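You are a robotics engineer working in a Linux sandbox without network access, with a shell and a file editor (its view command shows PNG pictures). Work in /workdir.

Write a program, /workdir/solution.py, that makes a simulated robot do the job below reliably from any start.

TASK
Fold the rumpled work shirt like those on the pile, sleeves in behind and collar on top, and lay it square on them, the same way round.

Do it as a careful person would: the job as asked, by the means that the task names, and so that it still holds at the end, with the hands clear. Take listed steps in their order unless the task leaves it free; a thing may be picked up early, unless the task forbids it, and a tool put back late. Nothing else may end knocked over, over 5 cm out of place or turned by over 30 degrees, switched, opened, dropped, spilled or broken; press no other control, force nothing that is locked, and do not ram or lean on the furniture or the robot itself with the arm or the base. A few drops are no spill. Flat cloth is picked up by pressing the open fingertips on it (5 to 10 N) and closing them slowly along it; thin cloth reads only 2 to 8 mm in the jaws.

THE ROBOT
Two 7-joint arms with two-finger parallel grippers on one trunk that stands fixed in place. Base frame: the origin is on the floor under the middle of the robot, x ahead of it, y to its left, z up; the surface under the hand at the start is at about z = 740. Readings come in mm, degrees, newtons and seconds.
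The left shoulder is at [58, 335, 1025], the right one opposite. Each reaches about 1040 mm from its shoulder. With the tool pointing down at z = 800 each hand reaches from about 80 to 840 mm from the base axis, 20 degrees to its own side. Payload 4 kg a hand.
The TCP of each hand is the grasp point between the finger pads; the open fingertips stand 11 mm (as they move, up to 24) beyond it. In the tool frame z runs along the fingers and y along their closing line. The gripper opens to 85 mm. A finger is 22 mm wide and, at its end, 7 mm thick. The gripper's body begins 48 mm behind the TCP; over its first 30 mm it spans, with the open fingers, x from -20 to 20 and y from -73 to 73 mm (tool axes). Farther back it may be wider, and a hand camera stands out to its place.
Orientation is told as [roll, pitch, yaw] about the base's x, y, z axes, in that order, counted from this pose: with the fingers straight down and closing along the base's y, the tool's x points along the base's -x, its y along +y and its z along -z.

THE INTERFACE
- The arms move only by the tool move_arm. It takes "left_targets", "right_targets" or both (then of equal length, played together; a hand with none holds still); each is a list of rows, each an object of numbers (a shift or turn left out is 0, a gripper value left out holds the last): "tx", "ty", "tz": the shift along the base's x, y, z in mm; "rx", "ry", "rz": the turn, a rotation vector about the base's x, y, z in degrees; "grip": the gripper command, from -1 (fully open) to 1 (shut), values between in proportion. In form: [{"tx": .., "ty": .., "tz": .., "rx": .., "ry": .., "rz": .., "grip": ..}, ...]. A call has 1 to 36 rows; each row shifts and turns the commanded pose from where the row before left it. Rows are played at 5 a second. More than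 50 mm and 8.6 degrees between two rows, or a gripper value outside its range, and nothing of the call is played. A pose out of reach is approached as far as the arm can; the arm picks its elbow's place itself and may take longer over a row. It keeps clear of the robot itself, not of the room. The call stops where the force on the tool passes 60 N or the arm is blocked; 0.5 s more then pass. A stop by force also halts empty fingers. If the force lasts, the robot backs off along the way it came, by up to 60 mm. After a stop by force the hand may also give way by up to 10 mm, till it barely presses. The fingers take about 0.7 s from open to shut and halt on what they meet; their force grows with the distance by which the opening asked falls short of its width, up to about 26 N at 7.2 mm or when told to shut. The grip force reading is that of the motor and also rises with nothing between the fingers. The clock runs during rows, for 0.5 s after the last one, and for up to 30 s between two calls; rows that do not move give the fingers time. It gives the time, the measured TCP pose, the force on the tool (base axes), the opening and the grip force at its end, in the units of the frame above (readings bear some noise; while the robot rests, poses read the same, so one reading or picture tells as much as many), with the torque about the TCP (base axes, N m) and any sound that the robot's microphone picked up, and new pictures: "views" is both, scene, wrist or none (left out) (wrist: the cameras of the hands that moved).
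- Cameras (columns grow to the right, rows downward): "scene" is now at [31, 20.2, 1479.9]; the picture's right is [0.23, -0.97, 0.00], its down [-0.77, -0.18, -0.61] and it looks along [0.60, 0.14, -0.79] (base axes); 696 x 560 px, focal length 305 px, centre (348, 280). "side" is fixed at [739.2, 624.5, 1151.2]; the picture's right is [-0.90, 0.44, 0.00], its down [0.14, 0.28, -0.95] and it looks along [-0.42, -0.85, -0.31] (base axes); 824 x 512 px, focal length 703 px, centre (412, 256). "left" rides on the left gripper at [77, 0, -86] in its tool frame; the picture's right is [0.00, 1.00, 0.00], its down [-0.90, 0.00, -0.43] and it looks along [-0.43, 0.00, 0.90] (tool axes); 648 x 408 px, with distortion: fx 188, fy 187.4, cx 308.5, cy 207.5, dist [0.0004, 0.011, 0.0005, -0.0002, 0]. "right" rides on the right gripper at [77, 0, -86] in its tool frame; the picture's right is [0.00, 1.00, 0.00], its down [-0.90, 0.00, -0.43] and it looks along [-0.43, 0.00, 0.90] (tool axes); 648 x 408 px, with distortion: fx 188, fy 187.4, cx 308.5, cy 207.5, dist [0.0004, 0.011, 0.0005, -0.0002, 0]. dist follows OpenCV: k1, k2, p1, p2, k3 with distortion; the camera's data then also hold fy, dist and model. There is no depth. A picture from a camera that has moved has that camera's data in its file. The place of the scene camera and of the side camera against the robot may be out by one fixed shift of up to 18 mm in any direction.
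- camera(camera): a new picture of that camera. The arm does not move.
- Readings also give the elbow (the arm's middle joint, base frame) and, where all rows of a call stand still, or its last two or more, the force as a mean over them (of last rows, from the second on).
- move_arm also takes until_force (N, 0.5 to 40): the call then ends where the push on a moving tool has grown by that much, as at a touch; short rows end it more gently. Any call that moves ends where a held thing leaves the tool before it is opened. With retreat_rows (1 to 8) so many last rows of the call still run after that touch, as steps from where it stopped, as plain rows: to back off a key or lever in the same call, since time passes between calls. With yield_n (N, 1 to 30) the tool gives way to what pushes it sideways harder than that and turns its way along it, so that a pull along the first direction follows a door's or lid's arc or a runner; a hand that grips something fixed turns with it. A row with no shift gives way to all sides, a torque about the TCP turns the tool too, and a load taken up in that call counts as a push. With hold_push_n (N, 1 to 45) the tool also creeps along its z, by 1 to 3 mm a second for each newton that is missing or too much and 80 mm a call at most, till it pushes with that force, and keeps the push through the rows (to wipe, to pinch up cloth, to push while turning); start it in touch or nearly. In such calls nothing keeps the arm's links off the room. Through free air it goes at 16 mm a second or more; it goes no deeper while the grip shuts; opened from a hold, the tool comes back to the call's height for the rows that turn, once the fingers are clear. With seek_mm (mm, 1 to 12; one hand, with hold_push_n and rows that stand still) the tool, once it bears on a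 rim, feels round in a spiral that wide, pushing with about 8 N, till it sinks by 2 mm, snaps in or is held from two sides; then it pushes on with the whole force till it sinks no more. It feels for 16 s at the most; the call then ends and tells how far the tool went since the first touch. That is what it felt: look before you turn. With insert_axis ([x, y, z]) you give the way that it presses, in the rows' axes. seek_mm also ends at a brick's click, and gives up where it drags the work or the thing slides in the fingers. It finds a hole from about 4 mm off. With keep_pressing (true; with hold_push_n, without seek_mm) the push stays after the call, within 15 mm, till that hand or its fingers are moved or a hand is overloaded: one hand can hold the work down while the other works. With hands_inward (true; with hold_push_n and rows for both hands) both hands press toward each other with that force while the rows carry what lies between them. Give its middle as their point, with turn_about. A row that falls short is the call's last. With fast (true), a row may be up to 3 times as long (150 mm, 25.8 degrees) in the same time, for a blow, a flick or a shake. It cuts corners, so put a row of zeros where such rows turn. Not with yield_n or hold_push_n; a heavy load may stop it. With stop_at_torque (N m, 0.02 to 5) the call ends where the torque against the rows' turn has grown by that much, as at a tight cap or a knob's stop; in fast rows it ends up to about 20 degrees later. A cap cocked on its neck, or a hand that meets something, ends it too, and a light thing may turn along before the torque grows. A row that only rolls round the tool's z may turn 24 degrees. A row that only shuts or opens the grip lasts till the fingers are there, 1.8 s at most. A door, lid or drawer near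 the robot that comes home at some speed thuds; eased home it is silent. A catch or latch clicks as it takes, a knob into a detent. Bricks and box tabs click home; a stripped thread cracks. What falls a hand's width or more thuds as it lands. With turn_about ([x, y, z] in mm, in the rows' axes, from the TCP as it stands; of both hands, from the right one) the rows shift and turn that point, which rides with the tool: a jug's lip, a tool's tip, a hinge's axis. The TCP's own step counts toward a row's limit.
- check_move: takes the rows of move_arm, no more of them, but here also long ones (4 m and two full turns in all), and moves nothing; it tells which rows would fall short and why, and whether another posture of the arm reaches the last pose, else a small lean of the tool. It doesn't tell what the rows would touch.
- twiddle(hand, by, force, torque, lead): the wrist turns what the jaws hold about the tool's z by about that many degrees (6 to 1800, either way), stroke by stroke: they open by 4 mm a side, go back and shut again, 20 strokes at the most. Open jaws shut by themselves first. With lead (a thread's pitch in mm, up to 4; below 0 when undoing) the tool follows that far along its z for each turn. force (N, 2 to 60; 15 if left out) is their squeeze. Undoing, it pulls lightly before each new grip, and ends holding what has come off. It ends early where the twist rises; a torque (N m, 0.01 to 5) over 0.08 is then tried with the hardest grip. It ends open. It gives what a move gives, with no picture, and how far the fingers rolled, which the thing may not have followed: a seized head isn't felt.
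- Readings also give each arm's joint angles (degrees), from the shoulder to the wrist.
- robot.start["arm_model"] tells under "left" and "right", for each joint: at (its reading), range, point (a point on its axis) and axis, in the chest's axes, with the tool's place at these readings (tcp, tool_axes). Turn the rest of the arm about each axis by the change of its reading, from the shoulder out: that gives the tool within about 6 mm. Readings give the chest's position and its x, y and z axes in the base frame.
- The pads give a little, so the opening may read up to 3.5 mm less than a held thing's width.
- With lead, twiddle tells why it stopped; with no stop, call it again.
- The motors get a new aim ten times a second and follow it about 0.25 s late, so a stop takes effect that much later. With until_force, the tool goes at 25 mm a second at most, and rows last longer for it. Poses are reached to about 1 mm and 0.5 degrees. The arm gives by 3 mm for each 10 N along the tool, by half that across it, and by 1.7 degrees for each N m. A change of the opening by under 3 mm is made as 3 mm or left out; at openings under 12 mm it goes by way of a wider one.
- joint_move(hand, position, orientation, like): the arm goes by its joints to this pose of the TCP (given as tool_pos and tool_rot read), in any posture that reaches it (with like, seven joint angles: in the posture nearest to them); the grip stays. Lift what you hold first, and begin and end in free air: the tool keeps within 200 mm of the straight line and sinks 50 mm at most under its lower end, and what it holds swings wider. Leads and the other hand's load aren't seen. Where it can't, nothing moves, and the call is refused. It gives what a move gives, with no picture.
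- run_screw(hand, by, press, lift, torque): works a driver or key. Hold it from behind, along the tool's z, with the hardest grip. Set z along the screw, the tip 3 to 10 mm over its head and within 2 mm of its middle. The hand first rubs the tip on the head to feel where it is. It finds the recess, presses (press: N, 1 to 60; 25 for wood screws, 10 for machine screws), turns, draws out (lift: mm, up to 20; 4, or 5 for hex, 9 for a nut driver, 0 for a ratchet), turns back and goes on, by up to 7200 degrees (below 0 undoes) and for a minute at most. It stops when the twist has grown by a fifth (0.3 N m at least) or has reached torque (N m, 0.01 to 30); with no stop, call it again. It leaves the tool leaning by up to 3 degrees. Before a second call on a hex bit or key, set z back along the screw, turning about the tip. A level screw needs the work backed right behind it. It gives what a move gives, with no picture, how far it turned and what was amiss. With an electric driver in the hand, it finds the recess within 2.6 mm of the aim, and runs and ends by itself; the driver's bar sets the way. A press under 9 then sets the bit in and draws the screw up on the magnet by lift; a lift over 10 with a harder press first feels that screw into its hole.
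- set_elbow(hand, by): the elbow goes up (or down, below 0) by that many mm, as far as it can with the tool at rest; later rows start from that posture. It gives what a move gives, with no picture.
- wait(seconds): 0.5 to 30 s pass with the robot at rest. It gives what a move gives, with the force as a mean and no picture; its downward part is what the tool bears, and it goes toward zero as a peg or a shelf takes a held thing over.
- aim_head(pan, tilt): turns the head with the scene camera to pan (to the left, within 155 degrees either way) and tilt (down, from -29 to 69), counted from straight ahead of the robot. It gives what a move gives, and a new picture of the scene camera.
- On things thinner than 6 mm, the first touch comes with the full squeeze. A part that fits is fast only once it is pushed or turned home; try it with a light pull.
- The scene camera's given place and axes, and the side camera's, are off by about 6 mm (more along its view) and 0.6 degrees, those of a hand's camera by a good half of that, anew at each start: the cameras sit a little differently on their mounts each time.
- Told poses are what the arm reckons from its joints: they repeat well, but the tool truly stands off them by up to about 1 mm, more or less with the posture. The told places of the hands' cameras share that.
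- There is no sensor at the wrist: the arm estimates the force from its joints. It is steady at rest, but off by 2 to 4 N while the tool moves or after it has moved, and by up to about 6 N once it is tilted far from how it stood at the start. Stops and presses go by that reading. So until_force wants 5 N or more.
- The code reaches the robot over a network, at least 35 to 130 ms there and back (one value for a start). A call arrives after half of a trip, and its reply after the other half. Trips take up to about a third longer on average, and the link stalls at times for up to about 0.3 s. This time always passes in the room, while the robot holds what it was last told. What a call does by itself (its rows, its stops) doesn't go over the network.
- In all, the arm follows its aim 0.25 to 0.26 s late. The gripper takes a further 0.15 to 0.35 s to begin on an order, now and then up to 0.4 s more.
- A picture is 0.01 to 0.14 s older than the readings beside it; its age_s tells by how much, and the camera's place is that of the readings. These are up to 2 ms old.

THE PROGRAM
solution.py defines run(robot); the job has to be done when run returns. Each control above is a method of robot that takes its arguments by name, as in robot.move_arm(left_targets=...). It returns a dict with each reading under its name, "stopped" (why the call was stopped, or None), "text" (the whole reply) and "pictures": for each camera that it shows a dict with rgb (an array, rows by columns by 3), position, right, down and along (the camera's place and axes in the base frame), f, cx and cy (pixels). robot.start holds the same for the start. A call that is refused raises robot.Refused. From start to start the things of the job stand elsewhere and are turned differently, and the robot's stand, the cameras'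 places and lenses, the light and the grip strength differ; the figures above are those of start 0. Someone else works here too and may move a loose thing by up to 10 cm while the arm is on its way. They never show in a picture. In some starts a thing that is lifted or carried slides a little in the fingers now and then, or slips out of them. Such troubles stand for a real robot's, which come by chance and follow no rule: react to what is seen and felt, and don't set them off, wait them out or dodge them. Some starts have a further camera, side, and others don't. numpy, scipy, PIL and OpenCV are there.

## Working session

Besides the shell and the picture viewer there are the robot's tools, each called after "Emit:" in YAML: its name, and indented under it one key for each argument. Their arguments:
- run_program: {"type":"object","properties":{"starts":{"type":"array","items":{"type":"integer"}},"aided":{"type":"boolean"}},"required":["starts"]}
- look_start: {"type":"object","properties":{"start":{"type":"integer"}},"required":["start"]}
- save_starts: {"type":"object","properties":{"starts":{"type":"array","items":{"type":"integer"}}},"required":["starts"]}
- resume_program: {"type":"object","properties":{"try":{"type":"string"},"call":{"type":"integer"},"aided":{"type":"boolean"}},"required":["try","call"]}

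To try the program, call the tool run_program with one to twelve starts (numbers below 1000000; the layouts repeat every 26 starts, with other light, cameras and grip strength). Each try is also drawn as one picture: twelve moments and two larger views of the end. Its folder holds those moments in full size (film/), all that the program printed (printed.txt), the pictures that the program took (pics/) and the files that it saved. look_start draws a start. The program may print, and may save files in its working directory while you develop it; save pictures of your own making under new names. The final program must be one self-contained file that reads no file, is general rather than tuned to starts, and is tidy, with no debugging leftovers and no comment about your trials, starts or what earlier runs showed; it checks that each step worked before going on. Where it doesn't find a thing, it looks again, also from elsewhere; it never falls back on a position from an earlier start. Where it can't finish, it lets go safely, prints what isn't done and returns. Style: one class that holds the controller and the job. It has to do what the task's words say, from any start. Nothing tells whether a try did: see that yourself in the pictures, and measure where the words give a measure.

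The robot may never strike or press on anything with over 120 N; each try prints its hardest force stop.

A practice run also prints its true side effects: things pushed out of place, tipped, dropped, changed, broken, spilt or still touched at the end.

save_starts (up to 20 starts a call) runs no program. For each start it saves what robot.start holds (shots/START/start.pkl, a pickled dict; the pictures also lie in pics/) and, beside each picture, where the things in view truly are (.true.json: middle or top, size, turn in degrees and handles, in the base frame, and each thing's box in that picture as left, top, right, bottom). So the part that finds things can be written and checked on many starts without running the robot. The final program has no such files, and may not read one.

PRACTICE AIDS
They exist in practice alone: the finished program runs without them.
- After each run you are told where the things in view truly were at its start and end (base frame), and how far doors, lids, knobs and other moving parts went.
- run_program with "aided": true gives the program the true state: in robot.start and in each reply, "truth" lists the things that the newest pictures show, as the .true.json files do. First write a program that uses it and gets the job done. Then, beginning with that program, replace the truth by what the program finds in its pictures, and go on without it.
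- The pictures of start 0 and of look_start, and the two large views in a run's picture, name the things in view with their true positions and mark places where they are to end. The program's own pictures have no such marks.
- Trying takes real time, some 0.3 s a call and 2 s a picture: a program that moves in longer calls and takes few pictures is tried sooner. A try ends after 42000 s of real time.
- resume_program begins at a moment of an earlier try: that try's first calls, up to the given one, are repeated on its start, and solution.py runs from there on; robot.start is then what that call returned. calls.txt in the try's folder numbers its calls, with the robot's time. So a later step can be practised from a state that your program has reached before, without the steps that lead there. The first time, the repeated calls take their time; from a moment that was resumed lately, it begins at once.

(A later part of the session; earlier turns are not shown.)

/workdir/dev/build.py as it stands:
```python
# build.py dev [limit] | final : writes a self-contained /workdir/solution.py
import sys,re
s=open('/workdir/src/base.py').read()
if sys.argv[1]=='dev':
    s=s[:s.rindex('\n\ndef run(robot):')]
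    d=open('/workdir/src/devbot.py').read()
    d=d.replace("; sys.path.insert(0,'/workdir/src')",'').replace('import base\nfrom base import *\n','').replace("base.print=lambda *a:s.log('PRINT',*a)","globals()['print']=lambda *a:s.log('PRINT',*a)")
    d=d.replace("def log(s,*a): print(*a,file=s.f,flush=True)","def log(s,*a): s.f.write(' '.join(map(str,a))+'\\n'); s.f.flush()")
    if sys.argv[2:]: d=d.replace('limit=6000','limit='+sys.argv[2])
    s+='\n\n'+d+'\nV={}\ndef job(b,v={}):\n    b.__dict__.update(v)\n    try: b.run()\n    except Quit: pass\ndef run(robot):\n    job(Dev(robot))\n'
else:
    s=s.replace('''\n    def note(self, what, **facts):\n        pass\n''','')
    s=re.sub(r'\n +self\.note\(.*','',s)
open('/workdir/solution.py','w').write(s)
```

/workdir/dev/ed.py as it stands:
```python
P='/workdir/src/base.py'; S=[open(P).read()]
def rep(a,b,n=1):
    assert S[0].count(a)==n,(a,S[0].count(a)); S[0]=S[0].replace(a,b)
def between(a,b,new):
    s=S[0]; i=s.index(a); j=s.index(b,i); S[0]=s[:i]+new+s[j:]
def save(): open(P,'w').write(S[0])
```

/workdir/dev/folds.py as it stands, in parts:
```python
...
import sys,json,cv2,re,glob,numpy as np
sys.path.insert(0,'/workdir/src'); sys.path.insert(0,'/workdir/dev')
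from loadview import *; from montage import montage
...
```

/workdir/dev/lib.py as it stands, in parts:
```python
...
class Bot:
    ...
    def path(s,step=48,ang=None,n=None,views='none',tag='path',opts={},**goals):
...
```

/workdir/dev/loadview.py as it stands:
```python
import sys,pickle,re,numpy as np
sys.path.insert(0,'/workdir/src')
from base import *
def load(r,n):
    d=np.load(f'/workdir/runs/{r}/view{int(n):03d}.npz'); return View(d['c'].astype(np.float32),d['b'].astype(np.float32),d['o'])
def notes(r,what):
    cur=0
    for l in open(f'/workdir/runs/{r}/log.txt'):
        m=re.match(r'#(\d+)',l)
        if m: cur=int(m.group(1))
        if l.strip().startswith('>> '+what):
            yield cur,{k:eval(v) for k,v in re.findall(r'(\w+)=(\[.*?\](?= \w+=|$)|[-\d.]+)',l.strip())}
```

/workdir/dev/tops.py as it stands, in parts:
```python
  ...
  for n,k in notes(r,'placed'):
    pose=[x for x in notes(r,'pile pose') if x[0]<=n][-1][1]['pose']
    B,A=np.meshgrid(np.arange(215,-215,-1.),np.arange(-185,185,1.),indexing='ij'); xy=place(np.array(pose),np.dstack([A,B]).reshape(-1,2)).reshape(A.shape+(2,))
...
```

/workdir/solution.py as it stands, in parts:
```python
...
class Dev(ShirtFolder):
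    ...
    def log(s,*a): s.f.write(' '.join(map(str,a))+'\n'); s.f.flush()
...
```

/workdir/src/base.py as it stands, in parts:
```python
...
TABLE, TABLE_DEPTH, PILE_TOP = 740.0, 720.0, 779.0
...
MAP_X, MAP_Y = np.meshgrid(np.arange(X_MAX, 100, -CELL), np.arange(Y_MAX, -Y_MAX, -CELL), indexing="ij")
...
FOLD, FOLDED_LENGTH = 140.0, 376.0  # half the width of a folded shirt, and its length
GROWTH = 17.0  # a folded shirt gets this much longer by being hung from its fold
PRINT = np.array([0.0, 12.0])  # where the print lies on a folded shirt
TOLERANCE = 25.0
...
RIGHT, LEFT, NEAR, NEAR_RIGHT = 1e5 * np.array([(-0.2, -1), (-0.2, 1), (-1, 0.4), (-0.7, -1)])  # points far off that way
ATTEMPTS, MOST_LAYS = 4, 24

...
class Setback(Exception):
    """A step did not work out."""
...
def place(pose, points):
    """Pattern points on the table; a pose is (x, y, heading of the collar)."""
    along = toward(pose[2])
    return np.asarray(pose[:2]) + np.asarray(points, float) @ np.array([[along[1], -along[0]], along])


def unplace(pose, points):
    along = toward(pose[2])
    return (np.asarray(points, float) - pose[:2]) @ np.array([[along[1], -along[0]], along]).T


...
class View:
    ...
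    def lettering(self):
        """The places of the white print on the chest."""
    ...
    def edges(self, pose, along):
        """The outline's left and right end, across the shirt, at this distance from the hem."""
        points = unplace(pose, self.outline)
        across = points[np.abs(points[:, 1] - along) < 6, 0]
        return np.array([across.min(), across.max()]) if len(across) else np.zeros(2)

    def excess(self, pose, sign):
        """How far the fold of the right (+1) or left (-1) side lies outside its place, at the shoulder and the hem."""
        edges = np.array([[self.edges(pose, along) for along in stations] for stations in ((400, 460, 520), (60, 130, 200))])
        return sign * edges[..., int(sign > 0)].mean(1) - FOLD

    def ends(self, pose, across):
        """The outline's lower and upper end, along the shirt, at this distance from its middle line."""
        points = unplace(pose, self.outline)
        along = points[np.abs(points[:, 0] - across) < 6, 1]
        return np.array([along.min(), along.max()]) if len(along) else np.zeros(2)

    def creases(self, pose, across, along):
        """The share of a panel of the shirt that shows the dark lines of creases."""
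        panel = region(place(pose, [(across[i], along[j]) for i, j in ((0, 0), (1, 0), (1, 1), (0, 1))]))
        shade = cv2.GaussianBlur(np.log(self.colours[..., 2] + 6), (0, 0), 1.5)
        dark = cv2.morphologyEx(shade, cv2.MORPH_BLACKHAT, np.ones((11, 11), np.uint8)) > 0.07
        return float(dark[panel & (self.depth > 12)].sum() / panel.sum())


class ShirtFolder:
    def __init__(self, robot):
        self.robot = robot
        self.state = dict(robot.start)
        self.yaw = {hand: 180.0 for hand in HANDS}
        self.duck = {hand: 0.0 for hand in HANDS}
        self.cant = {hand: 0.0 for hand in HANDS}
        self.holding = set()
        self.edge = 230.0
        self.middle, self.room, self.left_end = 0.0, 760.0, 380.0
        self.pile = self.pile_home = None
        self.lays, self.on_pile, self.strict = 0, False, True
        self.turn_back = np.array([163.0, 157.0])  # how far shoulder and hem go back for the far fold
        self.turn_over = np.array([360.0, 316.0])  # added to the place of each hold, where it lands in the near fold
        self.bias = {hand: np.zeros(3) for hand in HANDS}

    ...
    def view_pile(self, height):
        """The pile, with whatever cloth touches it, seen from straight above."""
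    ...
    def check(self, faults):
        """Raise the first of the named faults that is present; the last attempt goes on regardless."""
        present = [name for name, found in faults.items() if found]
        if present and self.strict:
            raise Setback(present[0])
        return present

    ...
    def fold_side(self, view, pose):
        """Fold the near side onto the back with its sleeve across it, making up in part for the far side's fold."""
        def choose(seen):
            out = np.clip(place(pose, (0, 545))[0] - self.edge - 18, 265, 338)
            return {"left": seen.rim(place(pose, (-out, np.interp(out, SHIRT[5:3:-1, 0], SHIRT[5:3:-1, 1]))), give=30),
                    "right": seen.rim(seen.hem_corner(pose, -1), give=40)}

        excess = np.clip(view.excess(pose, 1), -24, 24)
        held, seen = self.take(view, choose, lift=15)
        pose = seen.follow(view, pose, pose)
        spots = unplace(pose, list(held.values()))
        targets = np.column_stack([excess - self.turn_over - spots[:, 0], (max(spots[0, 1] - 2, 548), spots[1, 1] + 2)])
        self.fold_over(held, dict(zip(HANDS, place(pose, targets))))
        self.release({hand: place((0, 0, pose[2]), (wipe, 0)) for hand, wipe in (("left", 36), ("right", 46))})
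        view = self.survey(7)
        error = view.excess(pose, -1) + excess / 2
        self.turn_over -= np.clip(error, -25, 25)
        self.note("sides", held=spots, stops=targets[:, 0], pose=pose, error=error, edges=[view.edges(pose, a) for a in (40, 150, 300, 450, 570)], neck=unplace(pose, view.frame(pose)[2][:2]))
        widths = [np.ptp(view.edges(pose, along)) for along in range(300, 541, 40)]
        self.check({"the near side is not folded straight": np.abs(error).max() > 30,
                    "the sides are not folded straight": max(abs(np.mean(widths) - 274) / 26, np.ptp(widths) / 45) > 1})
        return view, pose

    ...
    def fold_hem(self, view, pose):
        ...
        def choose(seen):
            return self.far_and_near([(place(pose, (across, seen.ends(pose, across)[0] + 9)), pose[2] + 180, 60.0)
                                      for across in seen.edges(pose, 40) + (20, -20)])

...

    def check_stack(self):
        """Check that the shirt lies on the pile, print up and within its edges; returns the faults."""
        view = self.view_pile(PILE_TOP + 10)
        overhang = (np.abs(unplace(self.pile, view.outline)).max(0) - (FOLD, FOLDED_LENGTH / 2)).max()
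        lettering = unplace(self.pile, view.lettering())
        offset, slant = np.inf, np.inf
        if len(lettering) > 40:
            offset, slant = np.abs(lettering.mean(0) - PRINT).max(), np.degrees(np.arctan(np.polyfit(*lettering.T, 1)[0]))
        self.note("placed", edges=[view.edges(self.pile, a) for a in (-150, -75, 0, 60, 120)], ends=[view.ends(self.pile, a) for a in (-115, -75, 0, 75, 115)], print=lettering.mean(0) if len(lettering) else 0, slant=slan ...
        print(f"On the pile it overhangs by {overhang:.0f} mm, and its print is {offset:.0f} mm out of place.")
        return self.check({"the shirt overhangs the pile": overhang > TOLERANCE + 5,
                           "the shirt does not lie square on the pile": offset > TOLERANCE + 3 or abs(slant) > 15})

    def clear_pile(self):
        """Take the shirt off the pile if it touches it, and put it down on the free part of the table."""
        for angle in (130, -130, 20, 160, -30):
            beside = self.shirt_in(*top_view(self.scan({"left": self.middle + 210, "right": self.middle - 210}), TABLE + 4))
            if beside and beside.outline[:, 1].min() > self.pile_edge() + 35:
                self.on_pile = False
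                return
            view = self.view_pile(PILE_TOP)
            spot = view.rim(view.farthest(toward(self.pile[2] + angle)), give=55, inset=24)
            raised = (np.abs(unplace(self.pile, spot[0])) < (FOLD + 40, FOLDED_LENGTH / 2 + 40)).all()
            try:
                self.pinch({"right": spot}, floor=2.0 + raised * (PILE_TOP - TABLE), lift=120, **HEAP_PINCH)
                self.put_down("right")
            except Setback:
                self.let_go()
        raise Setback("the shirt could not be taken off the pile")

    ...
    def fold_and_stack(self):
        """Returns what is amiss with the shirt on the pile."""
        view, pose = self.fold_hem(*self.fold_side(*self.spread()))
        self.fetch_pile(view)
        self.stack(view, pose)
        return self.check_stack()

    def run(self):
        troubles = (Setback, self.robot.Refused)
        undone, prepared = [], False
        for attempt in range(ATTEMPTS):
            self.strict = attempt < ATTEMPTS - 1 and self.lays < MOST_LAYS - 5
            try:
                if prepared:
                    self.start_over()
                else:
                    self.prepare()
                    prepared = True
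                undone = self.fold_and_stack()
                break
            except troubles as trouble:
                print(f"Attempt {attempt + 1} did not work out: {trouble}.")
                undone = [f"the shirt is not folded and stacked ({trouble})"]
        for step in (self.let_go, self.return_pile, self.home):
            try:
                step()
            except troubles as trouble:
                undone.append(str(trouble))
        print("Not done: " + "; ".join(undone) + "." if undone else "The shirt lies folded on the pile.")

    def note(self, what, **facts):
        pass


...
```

View /workdir/view/h.png

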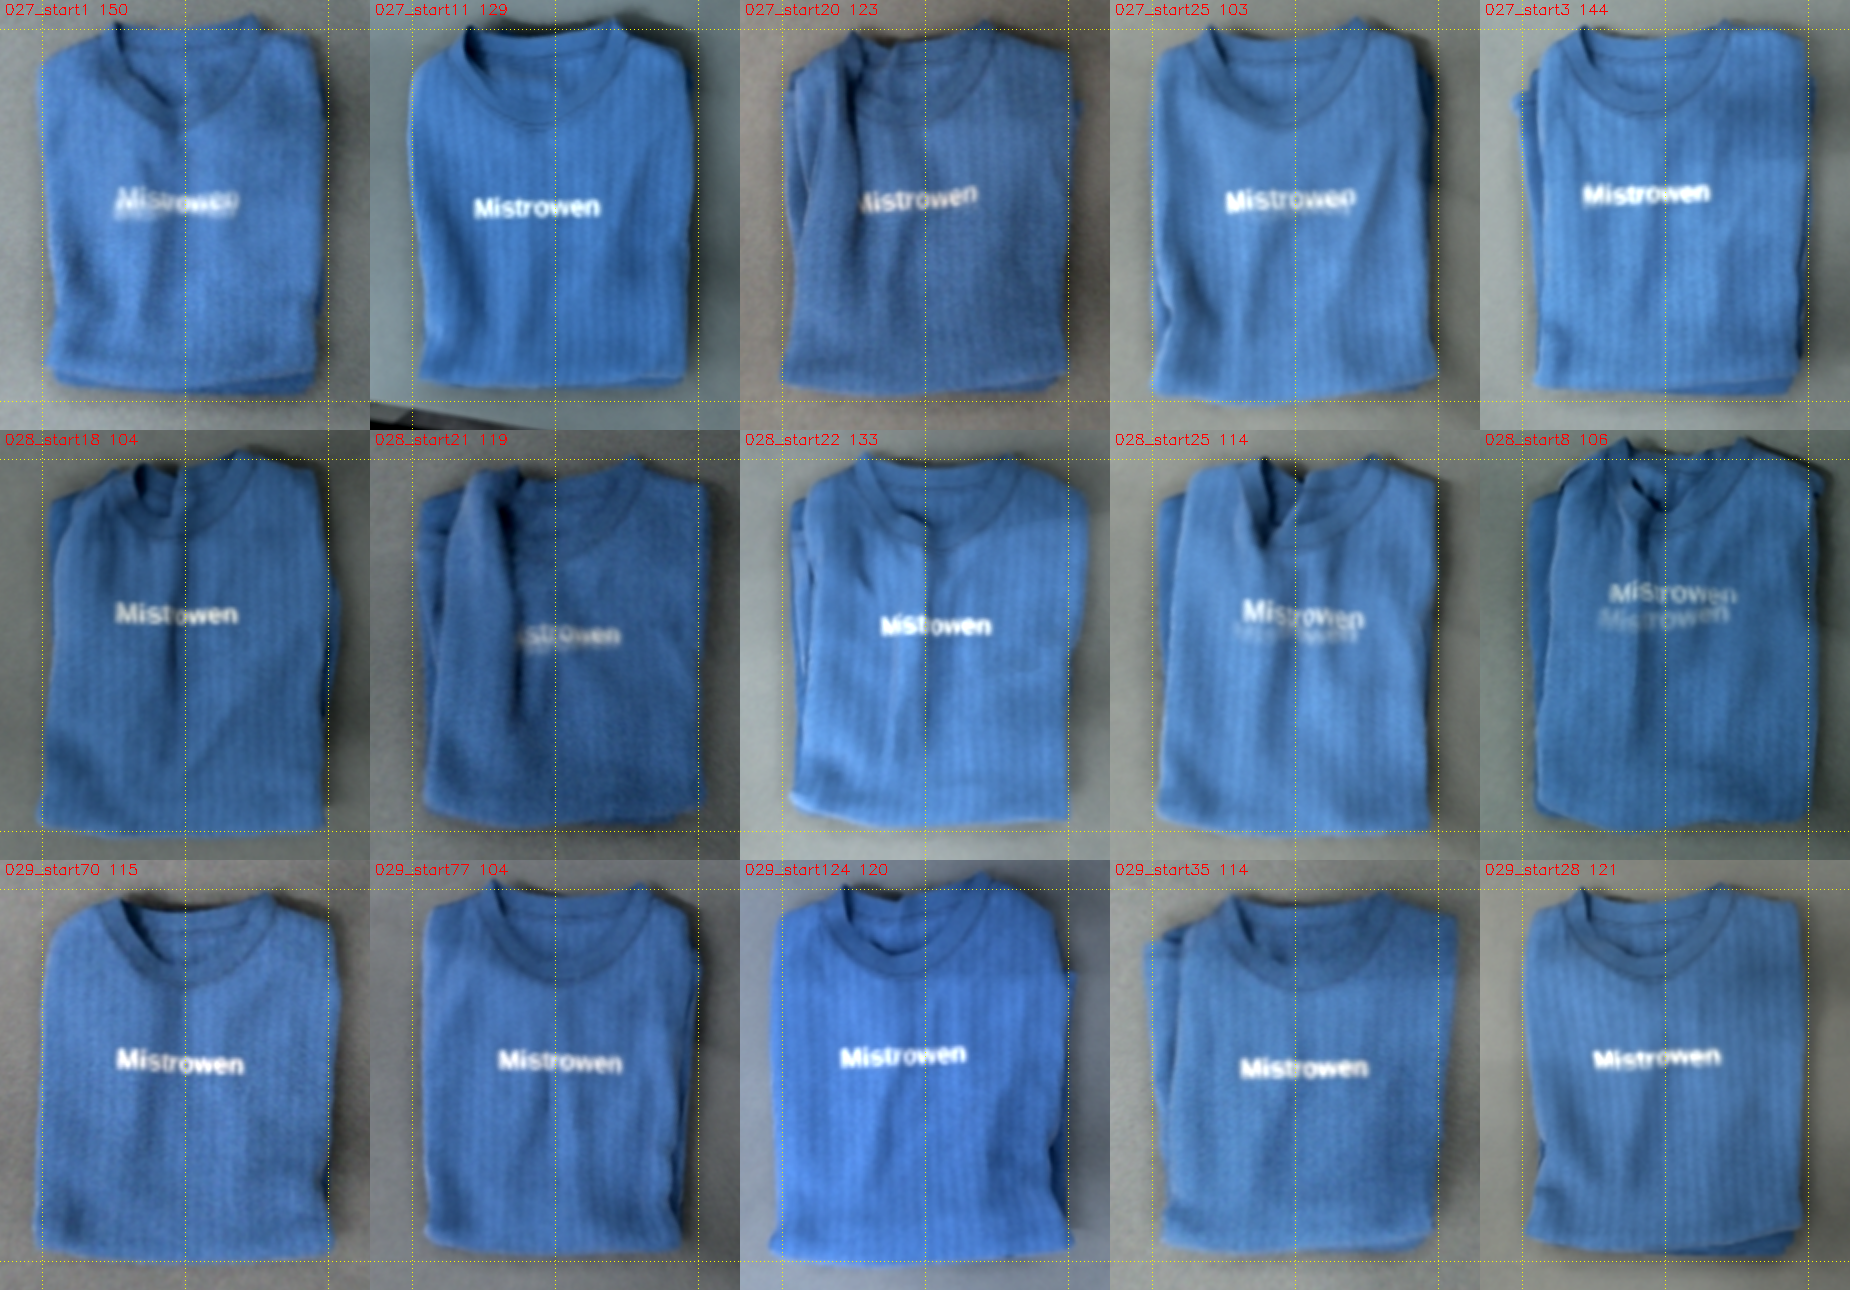

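```bash
cd /workdir; cat > dev/feat.py <<'E'
import sys; sys.path.insert(0,'/workdir/dev')
from folds import *
ims=[]
for r in sys.argv[1:]:
  for n,k in notes(r,'placed'):
    pose=np.array([x for x in notes(r,'pile pose') if x[0]<=n][-1][1]['pose']); v=load(r,n)
    pk=[x for x in notes(r,'package') if x[0]<=n][-1][1]; w=np.median(np.ptp(pk['edges'],axis=1))
    L=unplace(pose,v.lettering()); mid=L.mean(0); pw=np.ptp(np.percentile(L[:,0],[1,99]))
    tips=[max(range(30,111,3),key=lambda a:v.ends(pose,s*a)[1])*s for s in(-1,1)]
    shade=np.log(v.colours[...,2]+6); lit=cv2.dilate(((v.colours[...,0]>1.3*np.median(v.colours[...,0][v.depth>10]))&(v.depth>10)&(v.blue<0.75*np.median(v.blue[v.depth>10]))).astype(np.uint8),np.ones((5,5)))
    shade=cv2.GaussianBlur(shade,(0,0),1.5)
    bh=cv2.morphologyEx(shade,cv2.MORPH_BLACKHAT,np.ones((11,11),np.uint8))
    P=unplace(pose,np.dstack([MAP_X,MAP_Y]).reshape(-1,2)).reshape(MAP_X.shape+(2,))
    panel=(np.abs(P[...,0])<105)&(P[...,1]>mid[1]+22)&(P[...,1]<mid[1]+75)
    panel2=(np.abs(P[...,0])<105)&(P[...,1]<mid[1]-22)&(P[...,1]>-140)
    e=np.array([v.edges(pose,a) for a in range(-150,131,10)])
    print(r,n,'pw %.0f tips %s gap %d mid %s'%(pw,tips,np.ptp(tips),mid.round()),'bh up %.3f low %.3f'%(np.percentile(bh[panel],98),np.percentile(bh[panel2],98)),'ext',e[:,0].min().round(),e[:,1].max().round(),'w',w.round(),'peek',(mid[0]+10-w/2-e[14:,0].min()).round(),(e[14:,1].max()-mid[0]-10-w/2).round())
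E
python dev/feat.py 027_start1 027_start11 027_start20 027_start25 027_start3 028_start18 028_start21 028_start22 028_start25 028_start8 029_start70 029_start77 029_start124 029_start35 029_start28; for d in runs/025_start*; do echo $d; grep -h PRINT $d/log.txt | cut -c1-150; done
```

```text
027_start1 150 pw 119 tips [-66, 60] gap 126 mid [-12.  12.] bh up 0.103 low 0.107 ext -147.0 140.0 w 278.0 peek 7.0 2.0
027_start11 129 pw 124 tips [-84, 48] gap 132 mid [-20.   7.] bh up 0.063 low 0.140 ext -147.0 138.0 w 270.0 peek 1.0 13.0
027_start20 123 pw 111 tips [-66, 57] gap 123 mid [-7. 15.] bh up 0.239 low 0.141 ext -143.0 154.0 w 270.0 peek 10.0 16.0
027_start25 103 pw 127 tips [-84, 57] gap 141 mid [-9. 15.] bh up 0.107 low 0.138 ext -145.0 141.0 w 273.0 peek 10.0 1.0
027_start3 144 pw 124 tips [-75, 60] gap 135 mid [-21.  21.] bh up 0.093 low 0.075 ext -152.0 149.0 w 271.0 peek 5.0 25.0
028_start18 104 pw 120 tips [-33, 51] gap 84 mid [-12.  30.] bh up 0.178 low 0.124 ext -144.0 154.0 w 276.0 peek -3.0 17.0
028_start21 119 pw 91 tips [-39, 69] gap 108 mid [16.  9.] bh up 0.242 low 0.259 ext -138.0 154.0 w 276.0 peek 27.0 -10.0
028_start22 133 pw 108 tips [-54, 78] gap 132 mid [ 8. 19.] bh up 0.139 low 0.095 ext -135.0 162.0 w 272.0 peek 18.0 8.0
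028_start25 114 pw 118 tips [-30, 72] gap 102 mid [ 4. 30.] bh up 0.175 low 0.116 ext -138.0 141.0 w 262.0 peek 22.0 -4.0
028_start8 106 pw 112 tips [-39, 72] gap 111 mid [-5. 52.] bh up 0.263 low 0.123 ext -138.0 152.0 w 278.0 peek 4.0 8.0
029_start70 115 pw 125 tips [-72, 69] gap 141 mid [-8. 12.] bh up 0.073 low 0.063 ext -151.0 155.0 w 283.0 peek 5.0 12.0
029_start77 104 pw 122 tips [-57, 78] gap 135 mid [ 1. 13.] bh up 0.061 low 0.107 ext -133.0 146.0 w 272.0 peek 8.0 -2.0
029_start124 120 pw 124 tips [-72, 54] gap 126 mid [-26.  19.] bh up 0.061 low 0.087 ext -155.0 149.0 w 292.0 peek -7.0 18.0
029_start35 114 pw 125 tips [-57, 87] gap 144 mid [4. 7.] bh up 0.047 low 0.061 ext -151.0 161.0 w 274.0 peek 28.0 10.0
029_start28 121 pw 126 tips [-81, 48] gap 129 mid [-10.  17.] bh up 0.034 low 0.083 ext -142.0 138.0 w 270.0 peek 7.0 3.0
runs/025_start116
PRINT The folded shirt measures 252 by 376 mm.
PRINT Attempt 1 did not work out: the folded shirt is not of the pile's size.
runs/025_start178
PRINT Attempt 1 did not work out: the sides are not folded straight.
PRINT The folded shirt measures 250 by 350 mm.
PRINT Attempt 2 did not work out: the folded shirt is not of the pile's size.
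runs/025_start81
PRINT Attempt 1 did not work out: the sides are not folded straight.
PRINT Attempt 2 did not work out: the sides are not folded straight.
runs/025_start96
PRINT Attempt 1 did not work out: the sides are not folded straight.
PRINT Attempt 2 did not work out: it found no way there; nothing moved.
PRINT Attempt 3 did not work out: it found no way there; nothing moved.
PRINT Attempt 4 did not work out: it found no way there; nothing moved.
PRINT Not done: the shirt is not folded and stacked (it found no way there; nothing moved); it found no way there; nothing moved; it found no way ther
runs/025_start98
PRINT The folded shirt measures 256 by 346 mm.
PRINT On the pile it overhangs by 26 mm, and its print is 7 mm out of place.
PRINT The shirt lies folded on the pile.
runs/025_start99
PRINT Attempt 1 did not work out: the sides are not folded straight.
PRINT The folded shirt measures 260 by 340 mm.
PRINT On the pile it overhangs by 25 mm, and its print is 9 mm out of place.
PRINT The shirt lies folded on the pile.
```

```bash
cd /workdir; cp src/base.py dev/base_029.py; python3 - <<'E'
import sys; sys.path.insert(0,'dev')
from ed import *
rep('''GROWTH = 17.0''','''TAPER = np.array([143.0, 133.0])  # half the width between the side folds at the chest and near the hem, which ends up hidden
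GROWTH = 17.0''')
rep('PRINT = np.array([0.0, 12.0])','PRINT = np.array([-10.0, 14.0])')
rep('ATTEMPTS, MOST_LAYS = 4, 24','ATTEMPTS, MOST_LAYS = 5, 30')
rep('edges[..., int(sign > 0)].mean(1) - FOLD','edges[..., int(sign > 0)].mean(1) - TAPER')
rep('''    def creases(self, pose, across, along):
        """The share of a panel of the shirt that shows the dark lines of creases."""''','''    def creases(self, pose, across, along, contrast=0.07):
        """The share of a panel of the shirt that shows the dark lines of creases."""''')
rep('np.ones((11, 11), np.uint8)) > 0.07','np.ones((11, 11), np.uint8)) > contrast')
rep('self.lays, self.on_pile, self.strict = 0, False, True','self.attempts, self.lays, self.on_pile = 0, 0, False')
rep('np.array([163.0, 157.0])','np.array([147.0, 166.0])')
rep('np.array([360.0, 316.0])','np.array([377.0, 296.0])')
rep('''        if present and self.strict:''','''        if present and self.attempts < ATTEMPTS and self.lays < MOST_LAYS - 10:''')
rep('abs(np.mean(widths) - 274)','abs(np.mean(widths) - 278)')
rep('seen.edges(pose, 40) + (20, -20)','seen.edges(pose, 40) + (15, -15)')
between('    def check_stack(self):','    def clear_pile(self):','''    def check_stack(self, width):
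        """Check that the shirt, this wide at the shoulders, lies smooth and square on the pile; returns the faults."""
        view = self.view_pile(PILE_TOP + 10)
        outline, lettering = unplace(self.pile, view.outline), unplace(self.pile, view.lettering())
        if len(lettering) < 40:
            return self.check({"the shirt does not lie front up on the pile": True})
        offset, slant = lettering.mean(0) - PRINT, np.degrees(np.arctan(np.polyfit(*lettering.T, 1)[0]))
        overhang = (np.abs(outline).max(0) - (FOLD + 3, FOLDED_LENGTH / 2)).max()
        peeping = np.abs(outline[np.abs(outline[:, 0]) > FOLD + 3, 0] - offset[0]).max(initial=0) - width / 2
        pleats = view.creases(self.pile, (-105, 105), lettering[:, 1].mean() + np.array([22, 75]), 0.16)
        self.note("placed", edges=[view.edges(self.pile, a) for a in (-150, -75, 0, 60, 120)], ends=[view.ends(self.pile, a) for a in (-115, -75, 0, 75, 115)], offset=offset, slant=slant, peeping=peeping, pleats=pleats, width=width)
        print(f"On the pile it overhangs by {overhang:.0f} mm, and its print is {np.abs(offset).max():.0f} mm out of place.")
        return self.check({"the shirt overhangs the pile": overhang > TOLERANCE or np.ptp(outline[:, 0]) > 2 * FOLD + TOLERANCE + 9,
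                           "the shirt does not lie square on the pile": np.abs(offset).max() > TOLERANCE or abs(slant) > 10,
                           "a lower layer sticks out": peeping > 22,
                           "the front has a pleat": pleats > 0.02})

''')
rep('return self.check_stack()','return self.check_stack(np.ptp(view.edges(pose, 270)))')
rep('''        for attempt in range(ATTEMPTS):
            self.strict = attempt < ATTEMPTS - 1 and self.lays < MOST_LAYS - 5
''','''        while self.attempts < ATTEMPTS:
            self.attempts += 1
''')
rep('Attempt {attempt + 1} did','Attempt {self.attempts} did')
save()
E
cat > dev/force.txt <<'E'
def forced(s,width):
    try: f=ShirtFolder.check_stack(s,width)
    except Setback as e: s.log('   >> FAULTS',e); raise
    if s.attempts_on_pile==0:
        s.attempts_on_pile=1; raise Setback('forced')
    return f
Dev.attempts_on_pile=0
Dev.check_stack=forced
E
cp dev/wrapper.py solution.py; cat dev/wrapper.py; timeout 550 python dev/mock2.py 1 20 18 9 2>&1 | tail -40 | cut -c1-170
```

```text
import sys; sys.path.insert(0,'/workdir/src')
from devbot import *
V={}
def job(b,v={}):
    b.__dict__.update(v)
    try: b.run()
    except Quit: pass
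def run(robot):
    job(Dev(robot))
== 1 t 261 middle 12
#74 [148.8|2] fold_hem<fold_and_stack(14) L[572, 224, 778] t13 j3,7:-15,14 R[781, 223, 778] t37 j3,7:12,-31  CLOSE 24 (13, 4, 2)
#75 [150.4|2] release<fold_hem(5) L[566, 252, 868] t11 j3,7:-21,21 R[787, 251, 868] t43 j3,7:13,-32  CLOSE 22 (4, 4, 2)
#93 [181.8|2] approach<pinch_layers(6) L[745, 7, 813] t16 j3,7:-9,-18 R[578, -9, 811] t25 j3,7:-7,1  CLOSE 28 (5, 2, 4)
#95 [185.2|2] pinch_layers<take(4) L[764, 13, 746] t16 j3,7:2,-14 R[600, 12, 748] t25 j3,7:-7,1  CLOSE 21 (1, 2, 4)
#96 [186.6|2] pinch_layers<take(4) L[771, 29, 748] t21 j3,7:6,-19 R[594, 29, 750] t29 j3,7:-18,7  CLOSE 19 (0, 2, 4)
#97 [190.0|2] stack<fold_and_stack(14) L[770, 89, 1096] t25 j3,7:-6,0 R[594, 89, 1097] t30 j3,7:9,-14  CLOSE 29 (13, 2, 4)
#98 [195.4|2] stack<fold_and_stack(24) L[846, -154, 1111] t54 j3,7:7,-106 R[871, -329, 1111] t35 j3,7:-5,117  CLOSE 24 (4, 2, 4)
#99 [199.0|2] stack<fold_and_stack(15) L[527, -199, 799] t1 j3,7:8,-124 R[552, -374, 799] t0 j3,7:-5,119  CLOSE 41 (14, 2, 4)
#100 [200.6|2] release<stack(5) L[491, -204, 889] t1 j3,7:8,-127 R[516, -378, 889] t0 j3,7:-7,121  CLOSE 38 (2, 2, 4)
== 20 t 264 middle -88
#95 [186.6|2] approach<pinch_layers(6) L[735, -90, 811] t25 j3,7:6,-27 R[573, -107, 811] t23 j3,7:-12,16  CLOSE -7 (4, 2, 4)
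#96 [188.0|2] pinch_layers<take(4) L[764, -88, 748] t24 j3,7:6,-26 R[592, -87, 747] t23 j3,7:-12,16  CLOSE -5 (0, 2, 4)
#97 [189.4|2] pinch_layers<take(4) L[771, -71, 750] t29 j3,7:11,-31 R[586, -71, 749] t26 j3,7:-22,21  CLOSE -7 (2, 2, 4)
#98 [192.8|2] stack<fold_and_stack(14) L[770, -11, 1097] t31 j3,7:-7,-7 R[586, -12, 1096] t39 j3,7:12,-5  CLOSE 6 (0, 2, 4)
#99 [197.6|2] stack<fold_and_stack(21) L[809, -257, 1111] t60 j3,7:5,-97 R[783, -440, 1111] t23 j3,7:5,112  CLOSE 45 (3, 2, 4)
== 18 t 223 middle 470
#75 [151.2|2] fold_hem<fold_and_stack(9) L[784, -142, 810] t28 j3,7:-3,-34 R[574, -142, 810] t15 j3,7:-4,5  CLOSE 38 (8, 2, 4)
#76 [154.6|2] fold_hem<fold_and_stack(14) L[782, 409, 778] t3 j3,7:-5,5 R[572, 409, 778] t40 j3,7:1,-24  CLOSE 44 (0, 2, 4)
#83 [164.6|2] approach<pinch_layers(8) L[756, 160, 813] t10 j3,7:-8,-3 R[582, 151, 812] t22 j3,7:3,-14  CLOSE 43 (6, 1, 2)
#85 [168.0|2] pinch_layers<take(4) L[764, 170, 745] t10 j3,7:3,1 R[600, 170, 747] t22 j3,7:3,-14  CLOSE 31 (1, 1, 1)
#86 [169.4|2] pinch_layers<take(4) L[771, 187, 747] t17 j3,7:7,-3 R[594, 187, 749] t26 j3,7:-6,-7  CLOSE 30 (2, 1, 1)
#87 [172.6|2] stack<fold_and_stack(13) L[770, 247, 1097] t20 j3,7:-3,13 R[594, 246, 1096] t31 j3,7:8,-25  CLOSE 28 (6, 1, 2)
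#88 [177.6|2] stack<fold_and_stack(22) L[787, 31, 1111] t32 j3,7:9,-88 R[781, -146, 1111] t25 j3,7:-3,93  CLOSE 30 (3, 2, 4)
#89 [181.2|2] stack<fold_and_stack(15) L[466, 42, 799] t0 j3,7:8,-97 R[460, -135, 799] t0 j3,7:-4,79  CLOSE 38 (7, 2, 4)
#90 [182.8|2] release<stack(5) L[430, 44, 889] t0 j3,7:9,-101 R[424, -133, 889] t0 j3,7:-5,77  CLOSE 39 (0, 2, 4)
Traceback (most recent call last):
  File "/workdir/dev/mock2.py", line 27, in <module>
    m=M(i); b=D(m); b.setup(i)
                    ~~~~~~~^^^
  File "/workdir/dev/dry.py", line 44, in setup
    b.k=0; b.edge,left,pile=LAY[i]; b.pile=np.array(pile,float)
                            ~~~^^^
KeyError: 9
```

```bash
cd /workdir; python dev/build.py dev 6600; cat dev/force.txt >> solution.py; python -c "import solution"
```

```text
(no output)
```

Emit:
run_program:
  starts: [110,125,62,55,142,57]
  aided: true

```text
start 110: the program ran to its end; ended at 438 s after 184 calls; force stops 0; side effects: ws pile was pushed out of place; ws shirt is still touched; picture: runs/030_start110/film.png
truly, at the start (base frame, mm): rumpled work shirt middle [520.0, -155.0, 785.0], its own corners (two of the hem, then the upper outer ends) [[517.0, -143.0, 795.0], [443.0, -194.0, 741.0], [494.0, -149.0, 741.0], [563.0, -272.0, 741.0]], the middle of its top edge [529.0, -192.0, 744.0], 13% lying open; boxed cell middle [518.0, 255.0, 750.0], turned 5.0 degrees; folded work shirt middle [574.0, -761.0, 769.0], turned -71.0 degrees
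truly, at the end (base frame, mm): rumpled work shirt middle [524.0, -495.0, 808.0], its own corners (two of the hem, then the upper outer ends) [[599.0, -414.0, 788.0], [710.0, -579.0, 777.0], [630.0, -547.0, 794.0], [584.0, -399.0, 804.0]], the middle of its top edge [682.0, -422.0, 785.0], 29% lying open; folded work shirt middle [551.0, -489.0, 769.0], turned -67.0 degrees; folded work shirt middle [554.0, -503.0, 749.0], turned -69.0 degrees; boxed cell middle [518.0, 255.0, 750.0], turned 5.0 degrees
truly, parts that move: brown accessory box lid flap turns from 90 (shut) to 0 (open) degrees: 0 at the start, 0 to 0 on the way, 0 at the end; brown accessory box lid turns from 90 (shut) to 0 (open) degrees: 0 at the start, 0 to 0 on the way, 0 at the end; brown accessory box right lid wing turns from 90 (shut) to 0 (open) degrees: 0 at the start, 0 to 0 on the way, 0 at the end; brown accessory box left lid wing turns from 90 (shut) to 0 (open) degrees: 0 at the start, 0 to 0 on the way, 0 at the end; brown accessory box left back ear turns from 90 (shut) to 0 (open) degrees: 0 at the start, 0 to 0 on the way, 0 at the end

start 125: the program ran to its end; ended at 395 s after 170 calls; force stops 0; side effects: none; picture: runs/030_start125/film.png
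truly, at the start (base frame, mm): rumpled work shirt middle [516.0, -131.0, 785.0], its own corners (two of the hem, then the upper outer ends) [[520.0, -120.0, 795.0], [429.0, -126.0, 741.0], [496.0, -113.0, 741.0], [494.0, -254.0, 741.0]], the middle of its top edge [504.0, -168.0, 744.0], 13% lying open; folded work shirt middle [626.0, -584.0, 769.0], turned -75.0 degrees; boxed cell middle [518.0, 355.0, 750.0], turned 5.0 degrees; folded work shirt middle [630.0, -588.0, 749.0], turned -78.0 degrees
truly, at the end (base frame, mm): rumpled work shirt middle [732.0, -25.0, 750.0], its own corners (two of the hem, then the upper outer ends) [[792.0, 155.0, 753.0], [484.0, 174.0, 754.0], [683.0, -327.0, 741.0], [573.0, 50.0, 741.0]], the middle of its top edge [762.0, -261.0, 742.0], 49% lying open; boxed cell middle [518.0, 355.0, 750.0], turned 5.0 degrees; folded work shirt middle [622.0, -586.0, 769.0], turned -75.0 degrees; folded work shirt middle [629.0, -588.0, 749.0], turned -76.0 degrees; brown accessory box left lid wing middle [594.0, 571.0, 741.0], turned to 0.0 degrees (shut 90.0, open 0.0); brown accessory box lid flap middle [483.0, 478.0, 741.0], turned to 0.0 degrees (shut 90.0, open 0.0)
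truly, parts that move: brown accessory box lid flap turns from 90 (shut) to 0 (open) degrees: 0 at the start, 0 to 0 on the way, 0 at the end; brown accessory box left lid wing turns from 90 (shut) to 0 (open) degrees: 0 at the start, 0 to 0 on the way, 0 at the end; brown accessory box lid turns from 90 (shut) to 0 (open) degrees: 0 at the start, 0 to 0 on the way, 0 at the end; brown accessory box left back ear turns from 90 (shut) to 0 (open) degrees: 0 at the start, 0 to 0 on the way, 0 at the end; brown accessory box right lid wing turns from 90 (shut) to 0 (open) degrees: 0 at the start, 0 to 0 on the way, 0 at the end

start 62: the program ran to its end; ended at 428 s after 169 calls; force stops 0; side effects: ws shirt is still touched; picture: runs/030_start62/film.png
truly, at the start (base frame, mm): rumpled work shirt middle [494.0, 547.0, 785.0], its own corners (two of the hem, then the upper outer ends) [[492.0, 559.0, 795.0], [416.0, 512.0, 741.0], [469.0, 555.0, 741.0], [532.0, 428.0, 741.0]], the middle of its top edge [501.0, 510.0, 744.0], 13% lying open; folded work shirt middle [542.0, -133.0, 769.0], turned -81.0 degrees; folded work shirt middle [546.0, -132.0, 749.0], turned -84.0 degrees
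truly, at the end (base frame, mm): rumpled work shirt middle [501.0, 293.0, 775.0], its own corners (two of the hem, then the upper outer ends) [[502.0, 342.0, 741.0], [430.0, 327.0, 746.0], [448.0, 247.0, 741.0], [559.0, 286.0, 765.0]], the middle of its top edge [543.0, 271.0, 741.0], 13% lying open; folded work shirt middle [541.0, -133.0, 769.0], turned -82.0 degrees; folded work shirt middle [546.0, -132.0, 749.0], turned -84.0 degrees

start 55: the program ran to its end; ended at 458 s after 198 calls; force stops 0; side effects: ws shirt is still touched; picture: runs/030_start55/film.png
truly, at the start (base frame, mm): rumpled work shirt middle [597.0, 32.0, 785.0], its own corners (two of the hem, then the upper outer ends) [[592.0, 43.0, 795.0], [528.0, -20.0, 741.0], [570.0, 33.0, 741.0], [661.0, -76.0, 741.0]], the middle of its top edge [613.0, -3.0, 744.0], 13% lying open
truly, at the end (base frame, mm): rumpled work shirt middle [614.0, 204.0, 775.0], its own corners (two of the hem, then the upper outer ends) [[639.0, 254.0, 747.0], [563.0, 261.0, 749.0], [526.0, 189.0, 741.0], [635.0, 215.0, 759.0]], the middle of its top edge [642.0, 188.0, 743.0], 13% lying open; boxed cell middle [618.0, 455.0, 750.0], turned 5.0 degrees; brown accessory box lid flap middle [583.0, 578.0, 741.0], turned to 0.0 degrees (shut 90.0, open 0.0); brown accessory box lid middle [583.0, 674.0, 741.0], turned to 0.0 degrees (shut 90.0, open 0.0); brown accessory box left lid wing middle [694.0, 671.0, 741.0], turned to 0.0 degrees (shut 90.0, open 0.0); brown accessory box right lid wing middle [472.0, 671.0, 741.0], turned to 0.0 degrees (shut 90.0, open 0.0)
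truly, parts that move: brown accessory box left lid wing turns from 90 (shut) to 0 (open) degrees: 0 at the start, 0 to 0 on the way, 0 at the end; brown accessory box lid flap turns from 90 (shut) to 0 (open) degrees: 0 at the start, 0 to 0 on the way, 0 at the end; brown accessory box lid turns from 90 (shut) to 0 (open) degrees: 0 at the start, 0 to 0 on the way, 0 at the end; brown accessory box left back ear turns from 90 (shut) to 0 (open) degrees: 0 at the start, 0 to 0 on the way, 0 at the end; brown accessory box back wall turns from 90 (shut) to 0 (open) degrees: -0 at the start, -0 to -0 on the way, -0 at the end; brown accessory box right lid wing turns from 90 (shut) to 0 (open) degrees: 0 at the start, 0 to 0 on the way, 0 at the end

start 142: the program ran to its end; ended at 415 s after 181 calls; force stops 0; side effects: ws pile was pushed out of place; ws shirt is still touched; picture: runs/030_start142/film.png
truly, at the start (base frame, mm): rumpled work shirt middle [556.0, -23.0, 785.0], its own corners (two of the hem, then the upper outer ends) [[554.0, -11.0, 795.0], [478.0, -61.0, 741.0], [530.0, -17.0, 741.0], [597.0, -141.0, 741.0]], the middle of its top edge [564.0, -61.0, 744.0], 13% lying open; boxed cell middle [618.0, 455.0, 750.0], turned 5.0 degrees
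truly, at the end (base frame, mm): rumpled work shirt middle [605.0, 177.0, 776.0], its own corners (two of the hem, then the upper outer ends) [[634.0, 194.0, 741.0], [611.0, 238.0, 741.0], [550.0, 171.0, 741.0], [660.0, 174.0, 744.0]], the middle of its top edge [671.0, 127.0, 750.0], 11% lying open; boxed cell middle [618.0, 455.0, 750.0], turned 5.0 degrees; brown accessory box lid flap middle [583.0, 578.0, 741.0], turned to 0.0 degrees (shut 90.0, open 0.0); brown accessory box right lid wing middle [472.0, 671.0, 741.0], turned to 0.0 degrees (shut 90.0, open 0.0); folded work shirt middle [623.0, -238.0, 769.0], turned -98.0 degrees; folded work shirt middle [625.0, -245.0, 749.0], turned -100.0 degrees; brown accessory box lid middle [583.0, 674.0, 741.0], turned to 0.0 degrees (shut 90.0, open 0.0)
truly, parts that move: brown accessory box left lid wing turns from 90 (shut) to 0 (open) degrees: 0 at the start, 0 to 0 on the way, 0 at the end; brown accessory box lid flap turns from 90 (shut) to 0 (open) degrees: 0 at the start, 0 to 0 on the way, 0 at the end; brown accessory box lid turns from 90 (shut) to 0 (open) degrees: 0 at the start, 0 to 0 on the way, 0 at the end; brown accessory box left back ear turns from 90 (shut) to 0 (open) degrees: 0 at the start, 0 to 0 on the way, 0 at the end; brown accessory box back wall turns from 90 (shut) to 0 (open) degrees: -0 at the start, -0 to -0 on the way, -0 at the end; brown accessory box right lid wing turns from 90 (shut) to 0 (open) degrees: 0 at the start, 0 to 0 on the way, 0 at the end

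start 57: the program ran to its end; ended at 191 s after 93 calls; force stops 0; side effects: none; picture: runs/030_start57/film.png
truly, at the start (base frame, mm): rumpled work shirt middle [470.0, 391.0, 785.0], its own corners (two of the hem, then the upper outer ends) [[470.0, 403.0, 795.0], [389.0, 362.0, 741.0], [445.0, 401.0, 741.0], [498.0, 269.0, 741.0]], the middle of its top edge [474.0, 353.0, 744.0], 13% lying open; folded work shirt middle [503.0, -158.0, 769.0], turned -106.0 degrees; folded work shirt middle [504.0, -159.0, 749.0], turned -109.0 degrees
truly, at the end (base frame, mm): rumpled work shirt middle [595.0, 387.0, 745.0], its own corners (two of the hem, then the upper outer ends) [[273.0, 141.0, 742.0], [270.0, 597.0, 750.0], [751.0, 749.0, 748.0], [730.0, 48.0, 758.0]], the middle of its top edge [608.0, 398.0, 746.0], 73% lying open; folded work shirt middle [503.0, -158.0, 769.0], turned -106.0 degrees; folded work shirt middle [504.0, -159.0, 749.0], turned -109.0 degrees
truly, parts that move: brown accessory box left lid wing turns from 90 (shut) to 0 (open) degrees: 0 at the start, 0 to 0 on the way, 0 at the end; brown accessory box lid flap turns from 90 (shut) to 0 (open) degrees: 0 at the start, 0 to 0 on the way, 0 at the end; brown accessory box lid turns from 90 (shut) to 0 (open) degrees: 0 at the start, 0 to 0 on the way, 0 at the end; brown accessory box left back ear turns from 90 (shut) to 0 (open) degrees: 0 at the start, 0 to 0 on the way, 0 at the end
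```

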